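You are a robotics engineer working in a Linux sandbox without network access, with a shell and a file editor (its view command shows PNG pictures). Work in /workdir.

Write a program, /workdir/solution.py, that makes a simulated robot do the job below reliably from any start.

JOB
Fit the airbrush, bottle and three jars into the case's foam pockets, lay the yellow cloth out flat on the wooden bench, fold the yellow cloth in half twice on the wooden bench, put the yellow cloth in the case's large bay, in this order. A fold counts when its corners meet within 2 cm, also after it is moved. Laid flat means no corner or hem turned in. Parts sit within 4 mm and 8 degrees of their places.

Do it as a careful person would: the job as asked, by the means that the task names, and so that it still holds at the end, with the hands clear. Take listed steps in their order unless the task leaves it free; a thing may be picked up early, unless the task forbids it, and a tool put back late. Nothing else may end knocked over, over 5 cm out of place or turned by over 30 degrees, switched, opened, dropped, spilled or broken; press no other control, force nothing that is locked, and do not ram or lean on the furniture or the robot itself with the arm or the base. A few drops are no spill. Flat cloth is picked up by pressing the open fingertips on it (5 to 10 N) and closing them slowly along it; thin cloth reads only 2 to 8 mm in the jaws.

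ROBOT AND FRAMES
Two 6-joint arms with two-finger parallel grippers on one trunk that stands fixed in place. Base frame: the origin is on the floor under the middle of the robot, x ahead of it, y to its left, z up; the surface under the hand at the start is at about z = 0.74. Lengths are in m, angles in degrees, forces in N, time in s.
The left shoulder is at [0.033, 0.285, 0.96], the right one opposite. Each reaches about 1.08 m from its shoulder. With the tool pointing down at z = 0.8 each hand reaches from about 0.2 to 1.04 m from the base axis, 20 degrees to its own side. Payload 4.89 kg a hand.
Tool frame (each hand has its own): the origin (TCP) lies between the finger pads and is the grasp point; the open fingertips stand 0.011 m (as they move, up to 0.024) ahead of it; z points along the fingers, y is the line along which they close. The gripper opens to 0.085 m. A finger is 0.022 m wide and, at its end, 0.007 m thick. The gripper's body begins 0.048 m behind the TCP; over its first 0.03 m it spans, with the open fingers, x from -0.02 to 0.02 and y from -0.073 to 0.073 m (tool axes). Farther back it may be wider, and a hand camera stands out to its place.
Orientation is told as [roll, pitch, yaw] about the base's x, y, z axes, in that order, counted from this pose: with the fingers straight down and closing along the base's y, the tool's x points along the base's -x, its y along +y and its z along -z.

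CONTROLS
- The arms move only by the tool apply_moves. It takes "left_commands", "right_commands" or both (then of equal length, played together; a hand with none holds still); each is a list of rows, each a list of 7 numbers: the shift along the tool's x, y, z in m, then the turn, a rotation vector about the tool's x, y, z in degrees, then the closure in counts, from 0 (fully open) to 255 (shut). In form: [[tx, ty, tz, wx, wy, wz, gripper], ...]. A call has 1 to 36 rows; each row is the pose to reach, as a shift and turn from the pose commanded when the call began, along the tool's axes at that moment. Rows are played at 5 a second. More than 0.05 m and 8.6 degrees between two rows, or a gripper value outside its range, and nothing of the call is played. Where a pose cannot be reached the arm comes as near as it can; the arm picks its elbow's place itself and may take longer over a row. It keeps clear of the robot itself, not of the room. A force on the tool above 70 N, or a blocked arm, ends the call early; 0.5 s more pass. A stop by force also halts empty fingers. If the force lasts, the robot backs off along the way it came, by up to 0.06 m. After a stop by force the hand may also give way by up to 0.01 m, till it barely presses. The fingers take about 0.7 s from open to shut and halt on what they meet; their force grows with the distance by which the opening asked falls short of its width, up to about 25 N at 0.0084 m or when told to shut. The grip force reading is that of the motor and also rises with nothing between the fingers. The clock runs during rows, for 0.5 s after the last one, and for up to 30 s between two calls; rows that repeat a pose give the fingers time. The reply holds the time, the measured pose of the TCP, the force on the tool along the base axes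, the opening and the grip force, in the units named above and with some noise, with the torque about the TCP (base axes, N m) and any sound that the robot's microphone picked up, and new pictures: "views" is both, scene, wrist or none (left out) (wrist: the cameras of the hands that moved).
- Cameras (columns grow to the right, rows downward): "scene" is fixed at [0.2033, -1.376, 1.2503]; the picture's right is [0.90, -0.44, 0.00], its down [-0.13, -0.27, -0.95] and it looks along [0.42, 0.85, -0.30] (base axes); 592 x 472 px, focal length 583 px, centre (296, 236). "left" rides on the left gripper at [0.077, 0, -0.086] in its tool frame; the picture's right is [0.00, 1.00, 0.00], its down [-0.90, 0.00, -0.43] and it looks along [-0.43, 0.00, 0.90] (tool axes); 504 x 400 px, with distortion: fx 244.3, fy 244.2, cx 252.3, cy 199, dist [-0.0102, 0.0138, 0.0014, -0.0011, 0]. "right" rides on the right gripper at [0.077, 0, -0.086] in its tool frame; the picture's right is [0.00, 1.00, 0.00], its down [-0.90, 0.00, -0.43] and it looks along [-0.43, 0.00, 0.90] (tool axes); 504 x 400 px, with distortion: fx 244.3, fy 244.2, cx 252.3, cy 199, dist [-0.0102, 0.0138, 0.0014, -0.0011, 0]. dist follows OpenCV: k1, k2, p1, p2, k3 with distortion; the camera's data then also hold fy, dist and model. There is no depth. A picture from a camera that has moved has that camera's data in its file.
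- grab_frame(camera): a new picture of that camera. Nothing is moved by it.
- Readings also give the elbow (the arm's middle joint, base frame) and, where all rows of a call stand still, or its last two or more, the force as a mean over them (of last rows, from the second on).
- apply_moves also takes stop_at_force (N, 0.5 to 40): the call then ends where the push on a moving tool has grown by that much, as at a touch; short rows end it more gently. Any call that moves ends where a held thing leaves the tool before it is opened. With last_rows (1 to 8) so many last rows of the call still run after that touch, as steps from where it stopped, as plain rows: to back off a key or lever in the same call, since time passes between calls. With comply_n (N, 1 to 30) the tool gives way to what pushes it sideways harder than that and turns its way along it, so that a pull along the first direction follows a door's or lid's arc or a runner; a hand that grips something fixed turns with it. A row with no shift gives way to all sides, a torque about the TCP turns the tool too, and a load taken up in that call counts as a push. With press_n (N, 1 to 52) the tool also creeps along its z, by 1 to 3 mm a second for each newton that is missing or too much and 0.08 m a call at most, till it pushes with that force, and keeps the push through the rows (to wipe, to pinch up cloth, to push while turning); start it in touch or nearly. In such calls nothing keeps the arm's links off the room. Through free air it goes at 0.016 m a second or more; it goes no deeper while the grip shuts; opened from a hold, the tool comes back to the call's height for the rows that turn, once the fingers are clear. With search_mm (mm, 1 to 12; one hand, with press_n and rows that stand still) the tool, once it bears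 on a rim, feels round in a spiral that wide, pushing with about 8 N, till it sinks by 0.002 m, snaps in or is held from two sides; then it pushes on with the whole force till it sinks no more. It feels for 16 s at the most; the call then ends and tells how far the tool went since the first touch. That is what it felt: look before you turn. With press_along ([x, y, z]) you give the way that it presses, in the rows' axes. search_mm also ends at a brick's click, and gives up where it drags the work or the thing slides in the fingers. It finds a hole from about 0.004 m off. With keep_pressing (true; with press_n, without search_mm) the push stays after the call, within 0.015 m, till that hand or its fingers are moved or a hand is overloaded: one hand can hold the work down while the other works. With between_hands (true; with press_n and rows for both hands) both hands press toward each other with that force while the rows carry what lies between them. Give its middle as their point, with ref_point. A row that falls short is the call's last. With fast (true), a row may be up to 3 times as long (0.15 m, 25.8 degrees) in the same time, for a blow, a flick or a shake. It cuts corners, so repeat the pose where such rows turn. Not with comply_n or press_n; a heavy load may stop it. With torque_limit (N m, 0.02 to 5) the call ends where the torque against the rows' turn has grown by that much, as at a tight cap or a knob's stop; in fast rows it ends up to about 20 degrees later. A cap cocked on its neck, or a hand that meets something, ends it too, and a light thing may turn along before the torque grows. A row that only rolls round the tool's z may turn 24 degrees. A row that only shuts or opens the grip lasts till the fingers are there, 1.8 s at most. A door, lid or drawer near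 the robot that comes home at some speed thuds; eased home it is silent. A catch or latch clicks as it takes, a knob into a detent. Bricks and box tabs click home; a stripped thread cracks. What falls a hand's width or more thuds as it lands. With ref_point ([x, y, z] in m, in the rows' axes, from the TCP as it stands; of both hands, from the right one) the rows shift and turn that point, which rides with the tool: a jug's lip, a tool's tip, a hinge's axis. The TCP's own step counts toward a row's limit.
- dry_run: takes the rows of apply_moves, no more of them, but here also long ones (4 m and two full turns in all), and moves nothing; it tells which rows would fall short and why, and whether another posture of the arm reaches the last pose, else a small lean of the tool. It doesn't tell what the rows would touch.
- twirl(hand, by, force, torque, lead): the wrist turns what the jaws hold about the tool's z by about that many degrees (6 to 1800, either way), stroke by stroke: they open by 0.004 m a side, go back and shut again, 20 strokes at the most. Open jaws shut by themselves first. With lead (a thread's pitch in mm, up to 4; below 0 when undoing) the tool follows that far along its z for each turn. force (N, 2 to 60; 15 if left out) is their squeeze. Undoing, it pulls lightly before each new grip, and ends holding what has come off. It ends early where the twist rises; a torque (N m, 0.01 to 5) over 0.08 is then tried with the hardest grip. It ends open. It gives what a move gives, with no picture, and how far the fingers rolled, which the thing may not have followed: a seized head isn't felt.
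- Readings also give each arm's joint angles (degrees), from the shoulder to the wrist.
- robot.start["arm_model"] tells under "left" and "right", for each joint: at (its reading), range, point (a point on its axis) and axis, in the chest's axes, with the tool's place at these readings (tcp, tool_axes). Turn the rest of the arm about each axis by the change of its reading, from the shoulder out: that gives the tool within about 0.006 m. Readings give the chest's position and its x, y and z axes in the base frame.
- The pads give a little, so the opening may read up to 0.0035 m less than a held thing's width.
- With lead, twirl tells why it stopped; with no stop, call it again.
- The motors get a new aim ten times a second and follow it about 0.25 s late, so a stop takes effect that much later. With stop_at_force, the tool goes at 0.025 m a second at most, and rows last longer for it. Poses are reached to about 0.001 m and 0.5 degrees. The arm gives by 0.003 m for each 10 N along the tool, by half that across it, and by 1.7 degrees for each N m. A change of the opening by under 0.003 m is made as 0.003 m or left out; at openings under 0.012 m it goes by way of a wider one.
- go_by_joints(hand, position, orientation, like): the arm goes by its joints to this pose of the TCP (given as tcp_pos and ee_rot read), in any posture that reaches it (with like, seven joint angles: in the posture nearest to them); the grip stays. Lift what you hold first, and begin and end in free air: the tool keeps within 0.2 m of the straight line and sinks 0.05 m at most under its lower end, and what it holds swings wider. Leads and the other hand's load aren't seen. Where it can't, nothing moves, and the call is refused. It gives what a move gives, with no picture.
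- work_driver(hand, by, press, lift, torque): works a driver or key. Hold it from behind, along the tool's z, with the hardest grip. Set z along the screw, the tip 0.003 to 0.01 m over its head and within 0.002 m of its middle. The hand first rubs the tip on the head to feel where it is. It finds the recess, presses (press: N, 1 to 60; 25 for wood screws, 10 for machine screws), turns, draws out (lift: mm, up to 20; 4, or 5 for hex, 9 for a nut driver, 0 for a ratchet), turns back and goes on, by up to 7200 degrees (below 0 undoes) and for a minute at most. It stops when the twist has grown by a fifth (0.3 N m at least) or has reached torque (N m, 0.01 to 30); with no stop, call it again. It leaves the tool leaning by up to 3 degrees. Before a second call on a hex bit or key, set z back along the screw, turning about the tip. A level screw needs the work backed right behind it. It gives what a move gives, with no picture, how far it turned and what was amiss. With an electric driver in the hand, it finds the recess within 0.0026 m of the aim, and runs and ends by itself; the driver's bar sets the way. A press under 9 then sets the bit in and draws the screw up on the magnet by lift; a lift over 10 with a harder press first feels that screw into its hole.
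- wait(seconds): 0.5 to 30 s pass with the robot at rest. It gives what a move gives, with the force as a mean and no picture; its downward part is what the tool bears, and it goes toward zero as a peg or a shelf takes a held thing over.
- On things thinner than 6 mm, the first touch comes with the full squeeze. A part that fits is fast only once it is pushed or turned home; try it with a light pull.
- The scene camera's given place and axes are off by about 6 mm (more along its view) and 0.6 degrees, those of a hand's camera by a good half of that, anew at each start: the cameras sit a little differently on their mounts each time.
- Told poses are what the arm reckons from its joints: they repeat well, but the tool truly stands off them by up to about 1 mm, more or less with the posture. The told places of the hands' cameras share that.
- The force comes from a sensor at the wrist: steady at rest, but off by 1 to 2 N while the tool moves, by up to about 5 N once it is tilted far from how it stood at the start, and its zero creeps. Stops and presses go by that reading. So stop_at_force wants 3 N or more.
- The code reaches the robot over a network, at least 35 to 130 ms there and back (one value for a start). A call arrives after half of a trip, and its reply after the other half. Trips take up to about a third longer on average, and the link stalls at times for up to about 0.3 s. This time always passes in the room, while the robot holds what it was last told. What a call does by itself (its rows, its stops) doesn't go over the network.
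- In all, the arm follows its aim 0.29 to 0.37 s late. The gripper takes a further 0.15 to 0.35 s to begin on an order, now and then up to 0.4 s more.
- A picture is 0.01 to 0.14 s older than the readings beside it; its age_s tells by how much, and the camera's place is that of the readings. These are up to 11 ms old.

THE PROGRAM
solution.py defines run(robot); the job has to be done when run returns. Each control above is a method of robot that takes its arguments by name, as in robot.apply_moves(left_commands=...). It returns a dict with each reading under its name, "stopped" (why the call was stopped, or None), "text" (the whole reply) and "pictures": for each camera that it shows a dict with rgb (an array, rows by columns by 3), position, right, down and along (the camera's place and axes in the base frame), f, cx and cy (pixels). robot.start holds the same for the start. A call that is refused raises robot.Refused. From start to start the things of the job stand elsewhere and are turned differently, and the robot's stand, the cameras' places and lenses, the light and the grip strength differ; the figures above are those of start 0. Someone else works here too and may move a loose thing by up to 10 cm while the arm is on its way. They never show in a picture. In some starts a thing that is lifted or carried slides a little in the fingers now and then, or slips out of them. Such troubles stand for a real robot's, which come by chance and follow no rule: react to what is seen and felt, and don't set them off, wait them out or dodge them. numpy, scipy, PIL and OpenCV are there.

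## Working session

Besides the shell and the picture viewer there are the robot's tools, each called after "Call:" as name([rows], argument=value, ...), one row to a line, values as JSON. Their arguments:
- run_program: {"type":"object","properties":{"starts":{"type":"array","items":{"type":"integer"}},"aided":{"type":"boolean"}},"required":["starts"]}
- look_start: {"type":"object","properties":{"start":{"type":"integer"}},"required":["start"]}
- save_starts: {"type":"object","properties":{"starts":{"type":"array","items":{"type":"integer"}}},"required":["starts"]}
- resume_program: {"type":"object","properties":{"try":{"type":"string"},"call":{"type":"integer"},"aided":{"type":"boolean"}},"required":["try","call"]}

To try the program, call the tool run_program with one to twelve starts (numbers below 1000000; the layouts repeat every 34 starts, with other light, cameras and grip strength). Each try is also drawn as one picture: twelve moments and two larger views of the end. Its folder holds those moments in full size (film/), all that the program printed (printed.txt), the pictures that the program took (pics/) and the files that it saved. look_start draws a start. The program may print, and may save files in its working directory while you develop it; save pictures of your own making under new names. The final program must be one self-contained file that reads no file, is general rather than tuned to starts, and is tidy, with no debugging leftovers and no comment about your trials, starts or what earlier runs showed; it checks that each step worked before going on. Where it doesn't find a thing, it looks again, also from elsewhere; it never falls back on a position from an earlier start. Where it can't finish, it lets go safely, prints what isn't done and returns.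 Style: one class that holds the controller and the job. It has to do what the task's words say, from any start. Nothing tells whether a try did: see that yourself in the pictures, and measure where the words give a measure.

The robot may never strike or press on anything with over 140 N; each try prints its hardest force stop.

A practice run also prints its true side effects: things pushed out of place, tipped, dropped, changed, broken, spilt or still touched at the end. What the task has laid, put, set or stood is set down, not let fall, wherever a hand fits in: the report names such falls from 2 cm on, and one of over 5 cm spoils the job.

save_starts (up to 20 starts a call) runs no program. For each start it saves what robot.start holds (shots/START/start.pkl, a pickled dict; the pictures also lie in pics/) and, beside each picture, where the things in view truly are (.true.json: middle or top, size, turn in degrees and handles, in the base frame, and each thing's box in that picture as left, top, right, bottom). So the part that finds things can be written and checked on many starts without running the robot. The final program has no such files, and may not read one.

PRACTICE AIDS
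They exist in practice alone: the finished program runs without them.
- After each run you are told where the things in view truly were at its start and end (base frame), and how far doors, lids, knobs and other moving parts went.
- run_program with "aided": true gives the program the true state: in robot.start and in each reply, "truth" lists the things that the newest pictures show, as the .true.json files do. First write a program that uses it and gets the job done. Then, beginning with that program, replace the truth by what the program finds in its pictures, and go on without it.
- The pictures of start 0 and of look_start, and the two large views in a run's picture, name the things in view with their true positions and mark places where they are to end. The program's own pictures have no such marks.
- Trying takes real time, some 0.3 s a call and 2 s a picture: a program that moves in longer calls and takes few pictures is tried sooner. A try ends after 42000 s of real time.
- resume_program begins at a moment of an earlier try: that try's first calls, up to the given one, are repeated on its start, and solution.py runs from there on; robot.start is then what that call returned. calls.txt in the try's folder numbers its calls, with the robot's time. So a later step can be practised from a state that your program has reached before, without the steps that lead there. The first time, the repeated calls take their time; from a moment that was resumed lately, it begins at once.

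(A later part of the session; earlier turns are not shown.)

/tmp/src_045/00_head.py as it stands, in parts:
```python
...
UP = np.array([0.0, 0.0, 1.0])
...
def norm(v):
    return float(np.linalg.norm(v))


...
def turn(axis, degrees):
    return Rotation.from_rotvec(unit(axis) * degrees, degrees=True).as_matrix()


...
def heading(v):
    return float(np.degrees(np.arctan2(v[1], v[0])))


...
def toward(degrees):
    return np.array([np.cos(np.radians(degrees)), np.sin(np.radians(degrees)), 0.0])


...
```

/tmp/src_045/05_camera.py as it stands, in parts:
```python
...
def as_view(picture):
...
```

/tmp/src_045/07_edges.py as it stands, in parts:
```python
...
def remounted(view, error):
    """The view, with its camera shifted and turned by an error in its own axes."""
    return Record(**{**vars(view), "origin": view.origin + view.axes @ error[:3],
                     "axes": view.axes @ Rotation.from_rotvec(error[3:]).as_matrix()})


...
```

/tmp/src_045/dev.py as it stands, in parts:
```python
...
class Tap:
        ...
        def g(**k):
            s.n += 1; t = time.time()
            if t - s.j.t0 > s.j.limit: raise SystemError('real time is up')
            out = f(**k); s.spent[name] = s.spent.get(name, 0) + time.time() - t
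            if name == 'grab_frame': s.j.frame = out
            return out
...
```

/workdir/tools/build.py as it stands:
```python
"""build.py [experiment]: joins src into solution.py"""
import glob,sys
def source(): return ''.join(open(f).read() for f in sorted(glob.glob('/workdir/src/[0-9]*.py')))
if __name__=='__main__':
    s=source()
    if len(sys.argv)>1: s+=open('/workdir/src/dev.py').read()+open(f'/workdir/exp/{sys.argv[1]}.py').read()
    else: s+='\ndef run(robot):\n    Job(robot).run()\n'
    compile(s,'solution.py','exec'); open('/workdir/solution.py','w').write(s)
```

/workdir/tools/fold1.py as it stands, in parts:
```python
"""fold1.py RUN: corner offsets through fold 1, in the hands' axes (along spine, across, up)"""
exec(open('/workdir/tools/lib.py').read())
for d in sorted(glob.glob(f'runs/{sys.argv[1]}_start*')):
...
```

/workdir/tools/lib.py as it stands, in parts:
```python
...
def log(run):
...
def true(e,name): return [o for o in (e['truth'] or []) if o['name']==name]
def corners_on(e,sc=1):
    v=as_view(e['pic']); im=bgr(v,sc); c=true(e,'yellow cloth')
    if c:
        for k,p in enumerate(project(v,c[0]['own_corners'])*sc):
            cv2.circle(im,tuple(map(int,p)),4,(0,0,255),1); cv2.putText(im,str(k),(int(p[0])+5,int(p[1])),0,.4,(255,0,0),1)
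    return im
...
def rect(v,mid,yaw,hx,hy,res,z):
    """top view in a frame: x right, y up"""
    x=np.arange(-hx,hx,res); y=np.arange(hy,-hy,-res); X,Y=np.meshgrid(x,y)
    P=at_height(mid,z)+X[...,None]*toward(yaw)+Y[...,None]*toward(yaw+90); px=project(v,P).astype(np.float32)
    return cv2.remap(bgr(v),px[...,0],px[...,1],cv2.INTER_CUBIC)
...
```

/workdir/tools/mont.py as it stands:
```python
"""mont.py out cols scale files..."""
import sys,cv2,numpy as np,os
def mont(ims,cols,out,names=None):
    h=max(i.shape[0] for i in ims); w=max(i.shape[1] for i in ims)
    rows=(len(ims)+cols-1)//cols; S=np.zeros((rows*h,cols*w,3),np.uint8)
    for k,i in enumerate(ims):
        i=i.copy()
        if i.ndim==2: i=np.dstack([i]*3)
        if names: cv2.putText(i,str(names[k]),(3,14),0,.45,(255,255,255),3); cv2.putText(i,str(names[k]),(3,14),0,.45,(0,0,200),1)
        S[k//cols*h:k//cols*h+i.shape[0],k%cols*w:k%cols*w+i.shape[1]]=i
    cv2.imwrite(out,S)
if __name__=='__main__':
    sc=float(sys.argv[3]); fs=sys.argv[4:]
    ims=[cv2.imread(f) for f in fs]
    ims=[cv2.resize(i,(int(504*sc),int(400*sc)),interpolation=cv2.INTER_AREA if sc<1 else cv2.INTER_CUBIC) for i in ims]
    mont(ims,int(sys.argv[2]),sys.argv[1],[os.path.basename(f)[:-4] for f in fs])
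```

View /workdir/v/a.png

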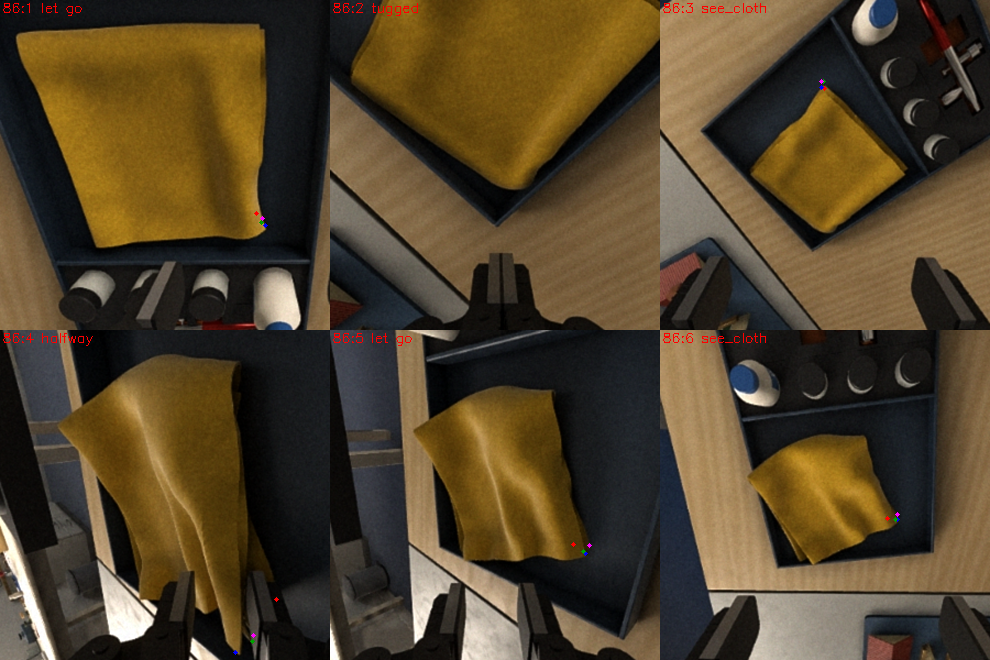

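```bash
cd /workdir; rm -f v/a.png; H=60 S=300 N=5 timeout 200 python3 tools/t_zoom.py 045:82:103,108 045:76:166,171 045:69:108,113 045:78:92,97 045:71:112,117 045:77:107,112 045:74:109,114 045:84:152
```

```text
(no output)
```

View /workdir/v/a.png

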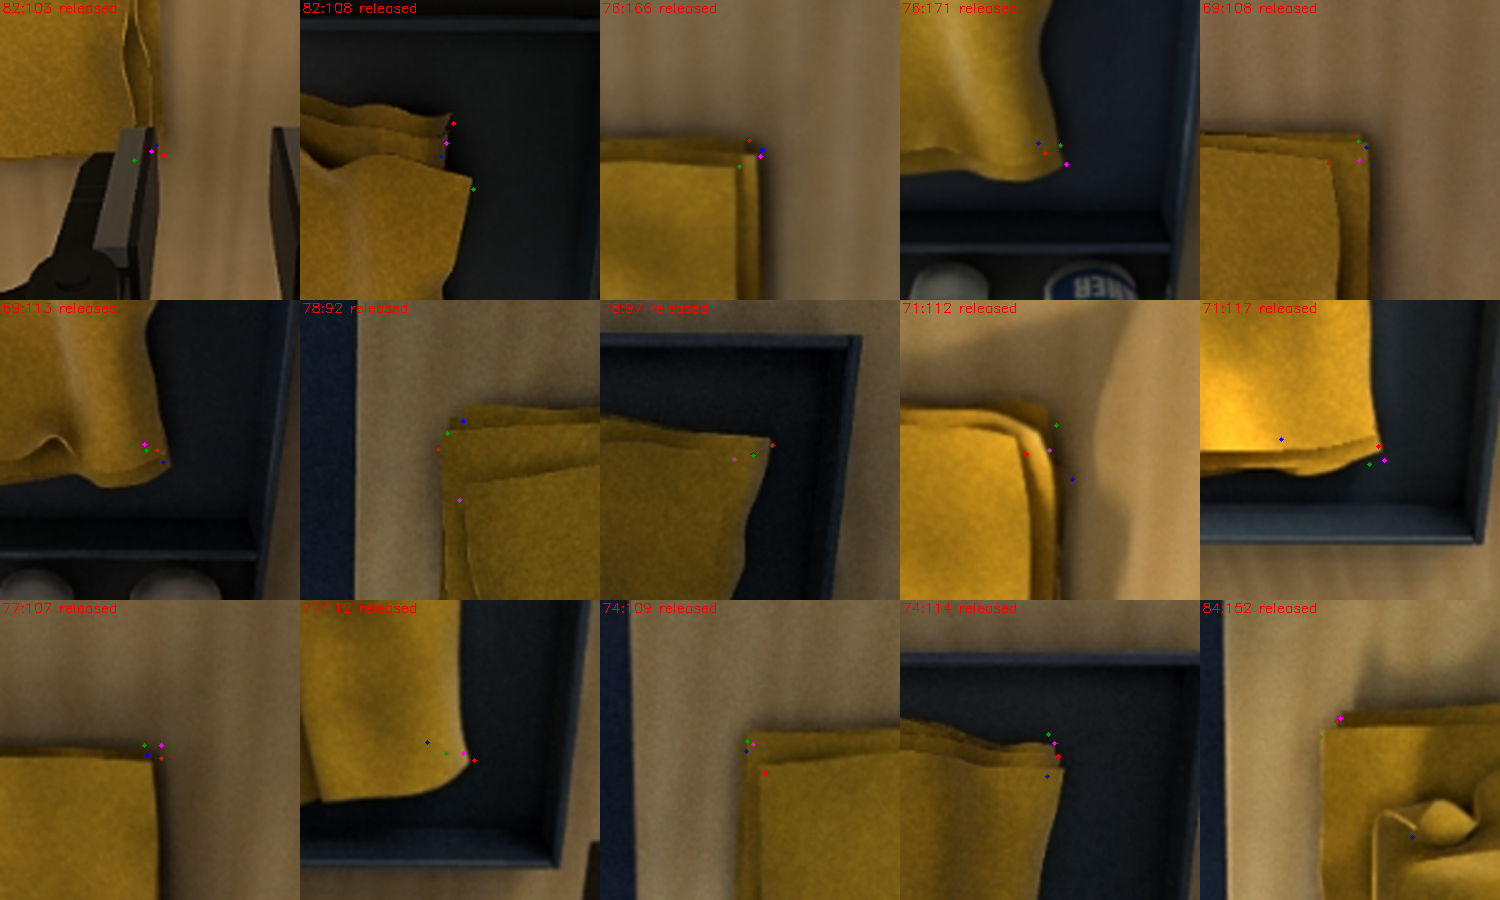

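```bash
cd /workdir; rm -f v/a.png; cat > /tmp/m.py <<'EOF'
exec(open('/workdir/tools/lib.py').read())
ims=[]
for st,k in ((71,110),(84,150),(69,106),(74,107),(77,105),(80,125),(78,90),(80,165),(91,98),(86,88)):
    L=log(f'045_start{st}'); e=L[k]; c=true(e,'yellow cloth')[0]; C=np.array(c['own_corners']); v=remounted(as_view(e['pic']),e['mount'])
    pr=min([[(0,1),(3,2)],[(1,2),(0,3)]],key=lambda P:sum(norm(C[a]-C[b]) for a,b in P)); m=[(C[a]+C[b])/2 for a,b in pr]; yaw=heading(m[0]-m[1]); mid=(m[0]+m[1])/2
    if (np.array(c['centre'])-mid)@toward(yaw+90)<0: yaw+=180
    mid=mid+.08*toward(yaw+90); im=rect(v,mid,yaw,.19,.105,.0007,.742); g=im[...,2].astype(np.float32); im=np.clip(im*(190/np.median(g[100:200,100:400])),0,255).astype(np.uint8)
    for p in C: q=(p-mid)@turn(UP,yaw); cv2.circle(im,(int((q[0]+.19)/.0007),int((.105-q[1])/.0007)),2,(0,0,255),-1); cv2.putText(im,str(round(1000*(p[2]-.74))),(int((q[0]+.19)/.0007)+5,int((.105-q[1])/.0007)),0,.4,(255,0,0),1)
    cv2.putText(im,str(st),(5,15),0,.5,(0,0,255),1); ims.append(im)
ims+=[0*ims[0]]*2
cv2.imwrite('/workdir/v/a.png',np.vstack([np.hstack(ims[k:k+3]) for k in range(0,12,3)]))
EOF
timeout 200 python3 /tmp/m.py
```

```text
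(no output)
```

View /workdir/v/a.png

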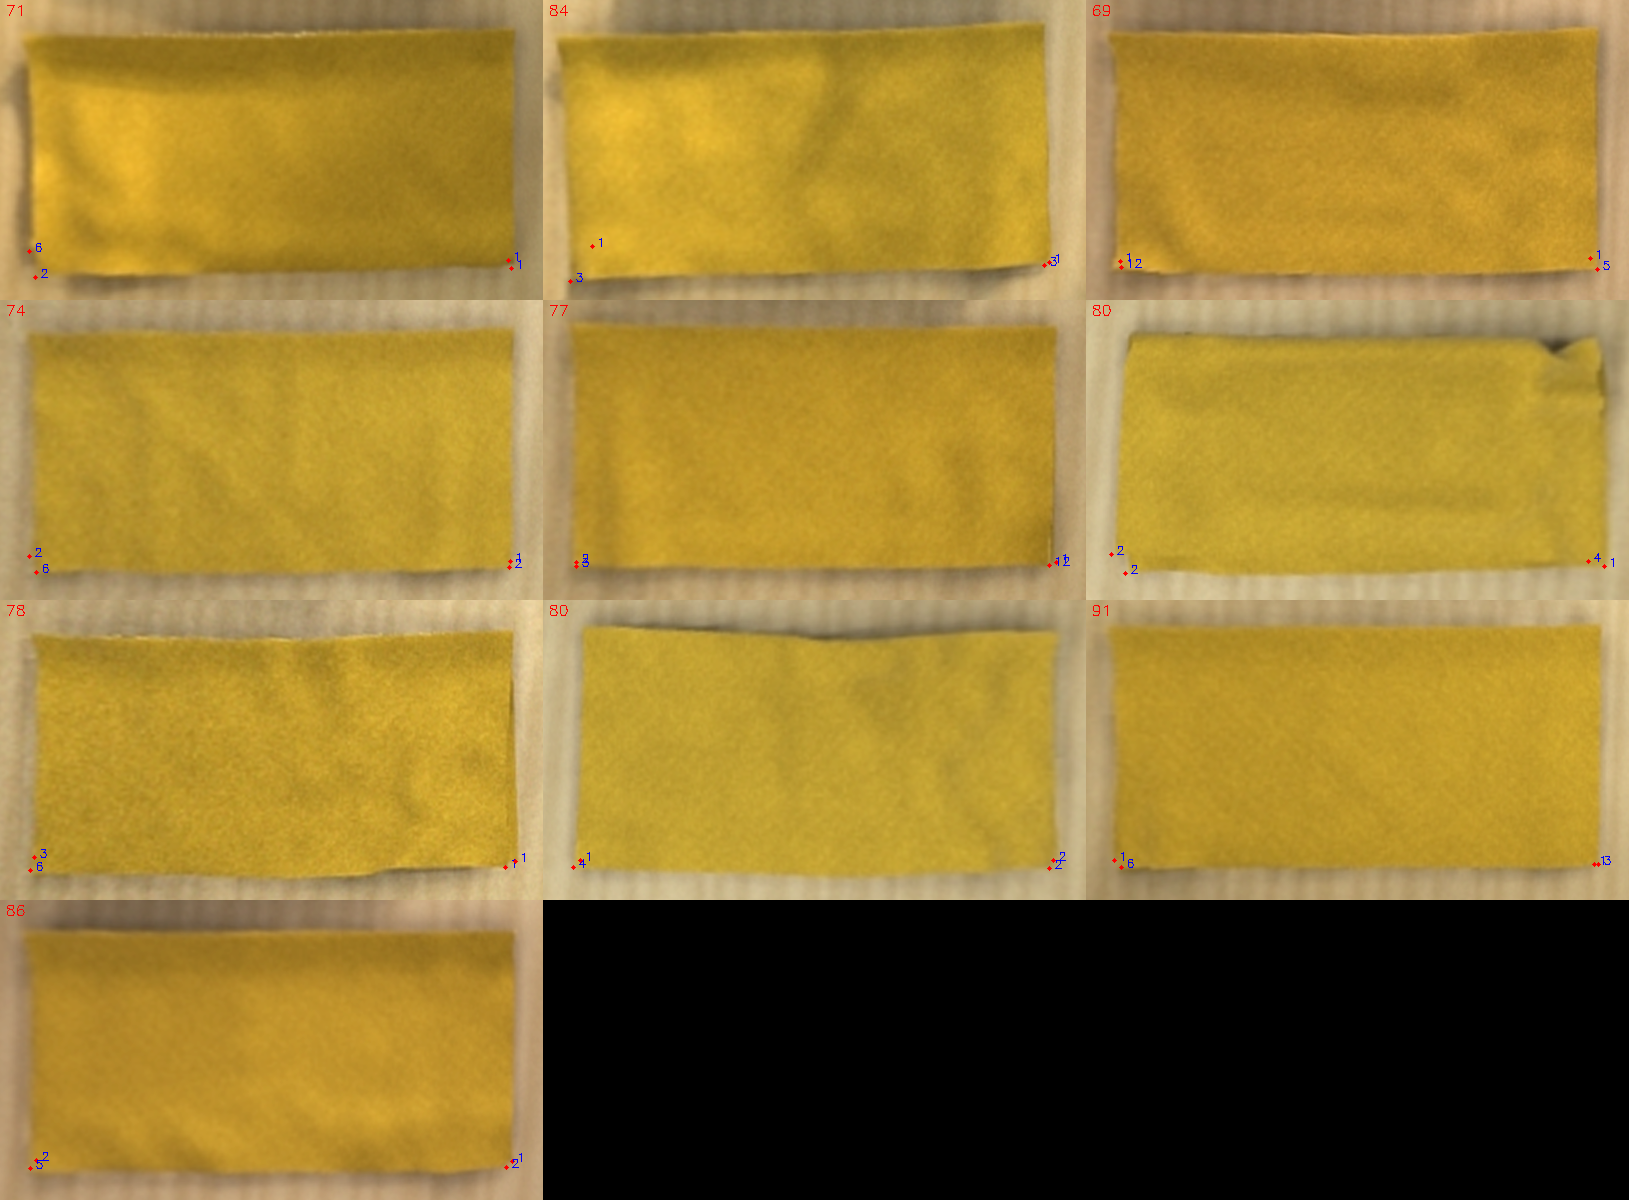

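```bash
cd /workdir; ls; wc -l src/*; ls exp tools | head -120
```

```text
exp
pics
runs
shots
solution.py
src
start0
tools
v
   155 src/00_head.py
    41 src/05_camera.py
   105 src/06_colour.py
    81 src/07_edges.py
   109 src/08_things.py
   227 src/09_parts.py
   153 src/09_shape.py
    29 src/10_class.py
    98 src/20_arm.py
   162 src/30_motion.py
   109 src/40_look.py
   327 src/50_pack.py
    61 src/60_space.py
   134 src/70_air.py
   194 src/75_lay.py
   339 src/80_cloth.py
   156 src/dev.py
  2480 total
exp:
c1.py
c2.py
c3.py
c4.py
c5.py
c6.py
c7.py
c8.py
common.py
d1.py
p1.py
queue.txt
r0.py
r1.py
r2.py
r3.py
r4.py
r5.py
r6.py

tools:
brief.py
build.py
dry.py
dry2.py
dry3.py
dry6.py
dryall.sh
ed.py
fake.py
fold1.py
folds.py
lib.py
mont.py
names.py
shapes.py
sheet.py
show.sh
story.sh
t_all.py
t_cal.py
t_case.py
t_close.py
t_crop.py
t_fing.py
t_flat.py
t_head.py
t_head2.py
t_ik.py
t_insp.py
t_pinch.py
t_plan.py
t_raw.py
t_sel.py
t_seq.py
t_shape.py
t_space.py
t_survey.py
t_tags.py
t_tri.py
t_wall.py
t_zoom.py
```

```bash
cd /workdir; cat src/75_lay*; 
```

```text
    # ------------------------------------------------------------------ pinching and laying

    def footing(self, place, R, opening):
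        """The pose in which jaws that come down at a place meet something, and how far a fingertip is off the ground then."""
        swept = [(x, y, finger_reach(opening)) for x in (-0.011, 0, 0.011) for y in np.linspace(-opening / 2, opening / 2, 11)]
        points = at_height(place, 0) + np.vstack([finger_points(opening), swept]) @ R.T
        boxes = [box for name, box in self.boxes.items() if name not in ("case", "shirt")] + case_boxes(self.case)
        z = max(self.top - points[:, 2].min(), *((box.top - points[:, 2])[outside(box, points) < 0.003].max(initial=0) for box in boxes))
        fingertips = place + np.outer([1, -1], R[:, 1]) * (opening + 0.007) / 2
        return (at_height(place, z), R), z - finger_reach(opening) - self.ground(fingertips).min()

    def grip_choices(self, places, opening, uneven=0.001):
        """Poses for hands that close along given directions at given places, the roomiest first."""
        found = []
        for flips in itertools.product((-90, 90), repeat=len(places)):
            feet = {hand: self.footing(p, tool(yaw=heading(closing) + flip), opening) for (hand, (p, closing)), flip in zip(places.items(), flips)}
            if all(off < uneven for _, off in feet.values()):
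                grips = {hand: pose for hand, (pose, _) in feet.items()}
                between = self.apart(self.others_parked(grips))
                if min(between, *(self.room(hand, *lifted(grips[hand], z), margin=2.0) for hand in grips for z in (0, 0.13))) > 0.004:
                    roll = sum(max(abs(self.posture(hand, *grips[hand]).joints[5]) - 100, 0) for hand in grips)
                    found.append((min(between, 0.1) - 0.001 * roll, grips))
        return [grips for _, grips in sorted(found, key=lambda entry: -entry[0])]

    def stands(self, places, out, opening):
        """Ways for the hands to stand with one pad at each place and the other farther out; each as places and upright axes."""
        return [{hand: (places[hand], R) for hand, (_, R) in grips.items()}
                for grips in self.grip_choices({hand: (p + opening / 2 * out, out) for hand, p in places.items()}, opening)]

    def edge_poses(self, stands, out, height, lean, opening=0.0):
        """The poses of hands that lean toward out, their inner pads' ends so high over their stands."""
        return {hand: on_edge(at_height(p, self.ground(p) + height), R, out, lean, opening) for hand, (p, R) in stands.items()}

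    def press(self, hands, force):
        self.play({hand: [self.pose(hand)] * 6 for hand in hands}, press_n=force)

    def touch_down(self, grips, opening, force):
        """Sets open fingertips on the cloth."""
        self.come({hand: lifted(pose, 0.025) for hand, pose in grips.items()}, opening)
        self.move({hand: [lifted(pose, 0.006)] for hand, pose in grips.items()}, speed=0.025, stop_at_force=6)
        self.press(grips, force)

    def rub(self, shifts, openings, force, rows):
        """Takes the jaws from one opening to another and each hand along by its shift, with the fingertips pressed down all the while."""
        shares = np.clip(np.arange(rows + 2) / rows, 0, 1)
        widths = np.interp(shares, [0, 1], openings)
        ways = [(t, finger_reach(openings[0]) - finger_reach(width)) for t, width in zip(shares, widths)]
        self.play({hand: [backed((self.pose(hand)[0] + t * shift, self.pose(hand)[1]), -sink) for t, sink in ways[:1] + ways[:-1]]
                   for hand, shift in shifts.items()}, {hand: [self.counts(width) for width in widths] for hand in shifts}, press_n=force)

    def pinch(self, grips, opening, force=8):
        """Pinches the lying cloth and lifts it a little; False where a hand has got none."""
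        self.touch_down(grips, opening, force)
        self.rub(dict.fromkeys(grips, 0.0), (opening, 0.0), force, 10)
        self.shift(list(grips), 0.025 * UP, speed=0.06)
        return all(HOLDS_CLOTH < self.opening(hand) < 0.014 for hand in grips)

    def scoop(self, stands, out, layers):
        """One finger pins the folded cloth while the other comes in along the bench under its edge; False where layers are left behind."""
        widths = np.interp(np.arange(12), [0, 10], [layers.opening, 0])
        leans = np.minimum(np.degrees(np.arcsin(layers.thick / (widths + 0.007))), layers.lean)
        steps = [self.edge_poses(stands, out, layers.thick, lean, width) for lean, width in zip(leans, widths)]
        self.touch_down(steps[0], layers.opening, layers.force)
        self.play({hand: [(step[hand][0] + self.pose(hand)[0] - steps[0][hand][0], step[hand][1]) for step in steps[:1] + steps[:-1]] for hand in stands},
                  {hand: [self.counts(width) for width in widths] for hand in stands}, press_n=layers.force)
        self.shift(list(stands), 0.02 * UP, speed=0.06)
        return all(layers.held < self.opening(hand) < 0.016 for hand in stands)

    def unscoop(self, stands, out, layers):
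        """Sets scooped cloth down; the inner finger pins it while the other draws out from under its edge."""
        wide = layers.opening - 0.004
        self.through([self.edge_poses(stands, out, 0.008, 0)], speed=0.05)
        self.press(stands, 4)
        self.rub(dict.fromkeys(stands, wide / 2 * out), (0.0, wide), 4, 6)
        self.rise(stands)

    def pat(self, place, out, slide):
        """Presses the curled edge of folded cloth flat, with open jaws that slide toward out as they come down on it."""
        hands = sorted(HANDS, key=lambda hand: norm(self.pose(hand)[0] - place))
        for grips in [grips for hand in hands for grips in self.grip_choices({hand: (place, np.cross(UP, out))}, PAT_OPENING, 0.009)][:1]:
            self.come(moved(grips, 0.035 * UP - slide * out), PAT_OPENING)
            self.through([moved(grips, 0.025 * UP - slide * out), moved(grips, 0.007 * UP)], speed=0.04)
            self.press(grips, 6)
            self.rise(grips)

    def land(self, hands, back=0.0):
        """Lowers shut fingers onto the cloth that they hold, moving back over the last of the way."""
        ways = {}
        for hand in hands:
            p, R = self.pose(hand)
            z = self.ground(p, 0.012) + FINGER_REACH + 0.005
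            ways[hand] = [(at_height(p, min(p[2], z + 0.026)), R), (at_height(p + back, z), R)]
        self.move(ways, speed=0.05)

    def unpinch(self, hands):
        """Undoes a pinch that went wrong."""
        self.land(hands)
        self.press(hands, 5)
        self.rub(dict.fromkeys(hands, 0.0), (0.0, PINCH), 5, 4)
        self.rise(hands)

    def smooth_out(self, out):
        """Sets the held hem down so that it isn't turned in, draws out the slack behind it, and strokes it flat."""
        self.land(HANDS, -0.025 * out)
        self.shift(HANDS, 0.055 * out, speed=0.08)
        self.press(HANDS, 13)
        self.rub(dict.fromkeys(HANDS, 0.031 * out), (0.0, 0.062), 13, 9)
        self.rise(HANDS)

    def release(self, hands, out):
        """Lets the laid cloth go, the hands moving toward out so that the fingers behind don't rub over it."""
        share, opening = np.linspace(0, 1, 5)[[1, 2, 3, 4, 4]], 0.044
        self.play({hand: [(self.pose(hand)[0] + t * opening / 2 * out, self.pose(hand)[1]) for t in share] for hand in hands},
                  {hand: [self.counts(min(1.5 * t, 1) * opening) for t in share] for hand in hands})
        self.rise(hands)

    def leeway_through(self, steps):
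        """The least clearance through steps that end on the bench and through rising from there, with an idle hand parked."""
        return self.leeway(per_hand([self.others_parked(step) for step in [*steps, moved(steps[-1], 0.13 * UP)]]))

    @staticmethod
    def in_frame(poses, facing):
        """Poses as seen from their middle, looking in a direction."""
        frame, middle = turn(UP, facing), np.mean([p for p, _ in poses.values()], axis=0)
        return {hand: (frame.T @ (p - middle) * [1, 1, 0], frame.T @ R) for hand, (p, R) in poses.items()}

    def drag_way(self, lay):
        """Waypoints that lay down cloth hanging so deep under the fingers, trailing as they move out to their end."""
        frame, depth, touch = turn(UP, lay.out), lay.depth, lay.depth + lay.sag + FINGER_REACH
        steps = [(-depth - lay.slide, touch + 0.03, lay.lean), (-depth - lay.slide + 0.005, touch + 0.012, lay.lean),
                 (-depth, touch - 0.02, lay.lean), (-0.02, lay.height + 0.008, 0), (0.0, lay.height, 0)]
        return {hand: [(at_height(lay.end + frame @ (p + [x, 0, 0]), self.ground(lay.end + frame @ p, 0.015) + z),
                        frame @ turn([0, 1, 0], lean) @ R) for x, z, lean in steps] for hand, (p, R) in lay.hold.items()}

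    def lays(self, holds, outline, depth, final=True, slide=0.07, sag=0.022, height=0.032, course=0, enough=0.04):
        """Ways to lay the cloth down, the best first: those that have enough room round it, near the robot's middle and on course.

        Each way to hold it gives the hands' poses and the heading in which it may be dragged from them. The outline is
        seen from the hands' middle, looking that way. Unless the lay is final, the cloth may lie on the board."""
        grid, found = self.bench_grid(0.0125), []
        off_all, off_tall, off_tall_on_way = self.free_map(), self.free_map(0.02), self.free_map(0.02, edge=False)
        for (grips, facing), out in itertools.product(holds, range(-180, 180, 10)):
            hold, frame, ends = self.in_frame(grips, facing), turn(UP, out), grid
            if abs(wrap(out - facing)) > 125 or (len(hold) == 2 and unit(frame @ hold["left"][0])[1] < -0.01):
                continue
            for hand, (p, _) in hold.items():
                ends = ends[self.within_reach(hand, ends + frame @ (p + [0.07, 0, 0]), 0.31, 0.9)
                            & self.within_reach(hand, ends + frame @ (p - [depth + slide, 0, 0]), 0.3, 0.92)]
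            lying = ends[:, None] + outline @ frame.T
            clear = off_all(lying).min(axis=1)
            touching = lying - (depth + slide + 0.02 + outline[:, 0].min()) * toward(out)
            gap = np.minimum(clear if final else off_tall(lying).min(axis=1), off_tall_on_way(touching).min(axis=1) + 0.03)
            merit = (np.minimum(gap, enough) + 0.1 * np.minimum(clear, 2 * enough) - 0.008 * abs(np.sin(np.radians(out - course)))
                     - 4e-5 * abs(wrap(out - facing)) - 0.03 * np.linalg.norm(lying.mean(axis=1)[:, :2] - [0.58, 0], axis=1))
            found += [(merit[k] - 1e-4 * lean, Record(grips=grips, hold=hold, end=ends[k], out=out, swing=wrap(out - facing), gap=gap[k], depth=depth,
                                                      slide=slide, sag=sag, height=height, lean=lean))
                      for k in np.argsort(-merit)[:15:3] for lean in (0, 22)]
        return [lay for _, lay in sorted(found, key=lambda entry: -entry[0])[:400]]

    def can_lay(self, lay):
        rows = {hand: [lifted(lay.grips[hand], 0.03), *points, lifted((points[-1][0] + 0.07 * toward(lay.out), points[-1][1]), 0.12)]
                for hand, points in self.drag_way(lay).items()}
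        return self.leeway({hand: rows.get(hand, [self.park(hand)] * 7) for hand in HANDS}) > 0.006

    def plan_spread(self, holds, depth):
        """Where to lay the cloth out by two corners, with room to stroke its hem forward and to tug it back."""
        return next(filter(self.can_lay, self.lays(holds, oblong(depth - 0.02, CLOTH_SIDE + 0.05, CLOTH_SIDE), depth, height=0.07)), None)

    def carry_to(self, goals):
        """Carries the cloth to where the hands are at their goals, turning two hands as one."""
        if len(goals) == 1:
            return self.move({hand: [goal] for hand, goal in goals.items()}, speed=0.13, turn_speed=30)
        start = {hand: self.pose(hand) for hand in HANDS}
        middles = [(poses["left"][0] + poses["right"][0]) / 2 for poses in (start, goals)]
        lines = [poses["left"][0] - poses["right"][0] for poses in (start, goals)]
        swing = wrap(heading(lines[1]) - heading(lines[0]))
        ways = {hand: Rotation.from_matrix(start[hand][1].T @ turn(UP, -swing) @ goals[hand][1]).as_rotvec() for hand in HANDS}
        targets = {hand: [] for hand in HANDS}
        for t in np.linspace(0, 1, 2 + int(abs(swing) / 15))[1:]:
            line = toward(heading(lines[0]) + t * swing) * (norm(lines[0]) + t * (norm(lines[1]) - norm(lines[0])))
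            for hand in HANDS:
                targets[hand].append((middles[0] + t * (middles[1] - middles[0]) + self.side(hand) * line / 2,
                                      turn(UP, t * swing) @ start[hand][1] @ Rotation.from_rotvec(t * ways[hand]).as_matrix()))
        return self.move(targets, speed=0.16, turn_speed=34)

    def drag(self, lay):
        """Lays the hanging cloth down."""
        points = self.drag_way(lay)
        self.carry_to({hand: way[0] for hand, way in points.items()})
        self.cloth_at = lay.end - lay.depth / 2 * toward(lay.out)
        self.keep_hold(points)
        self.move({hand: way[1:] for hand, way in points.items()}, speed=0.11)
        self.keep_hold(points)
```

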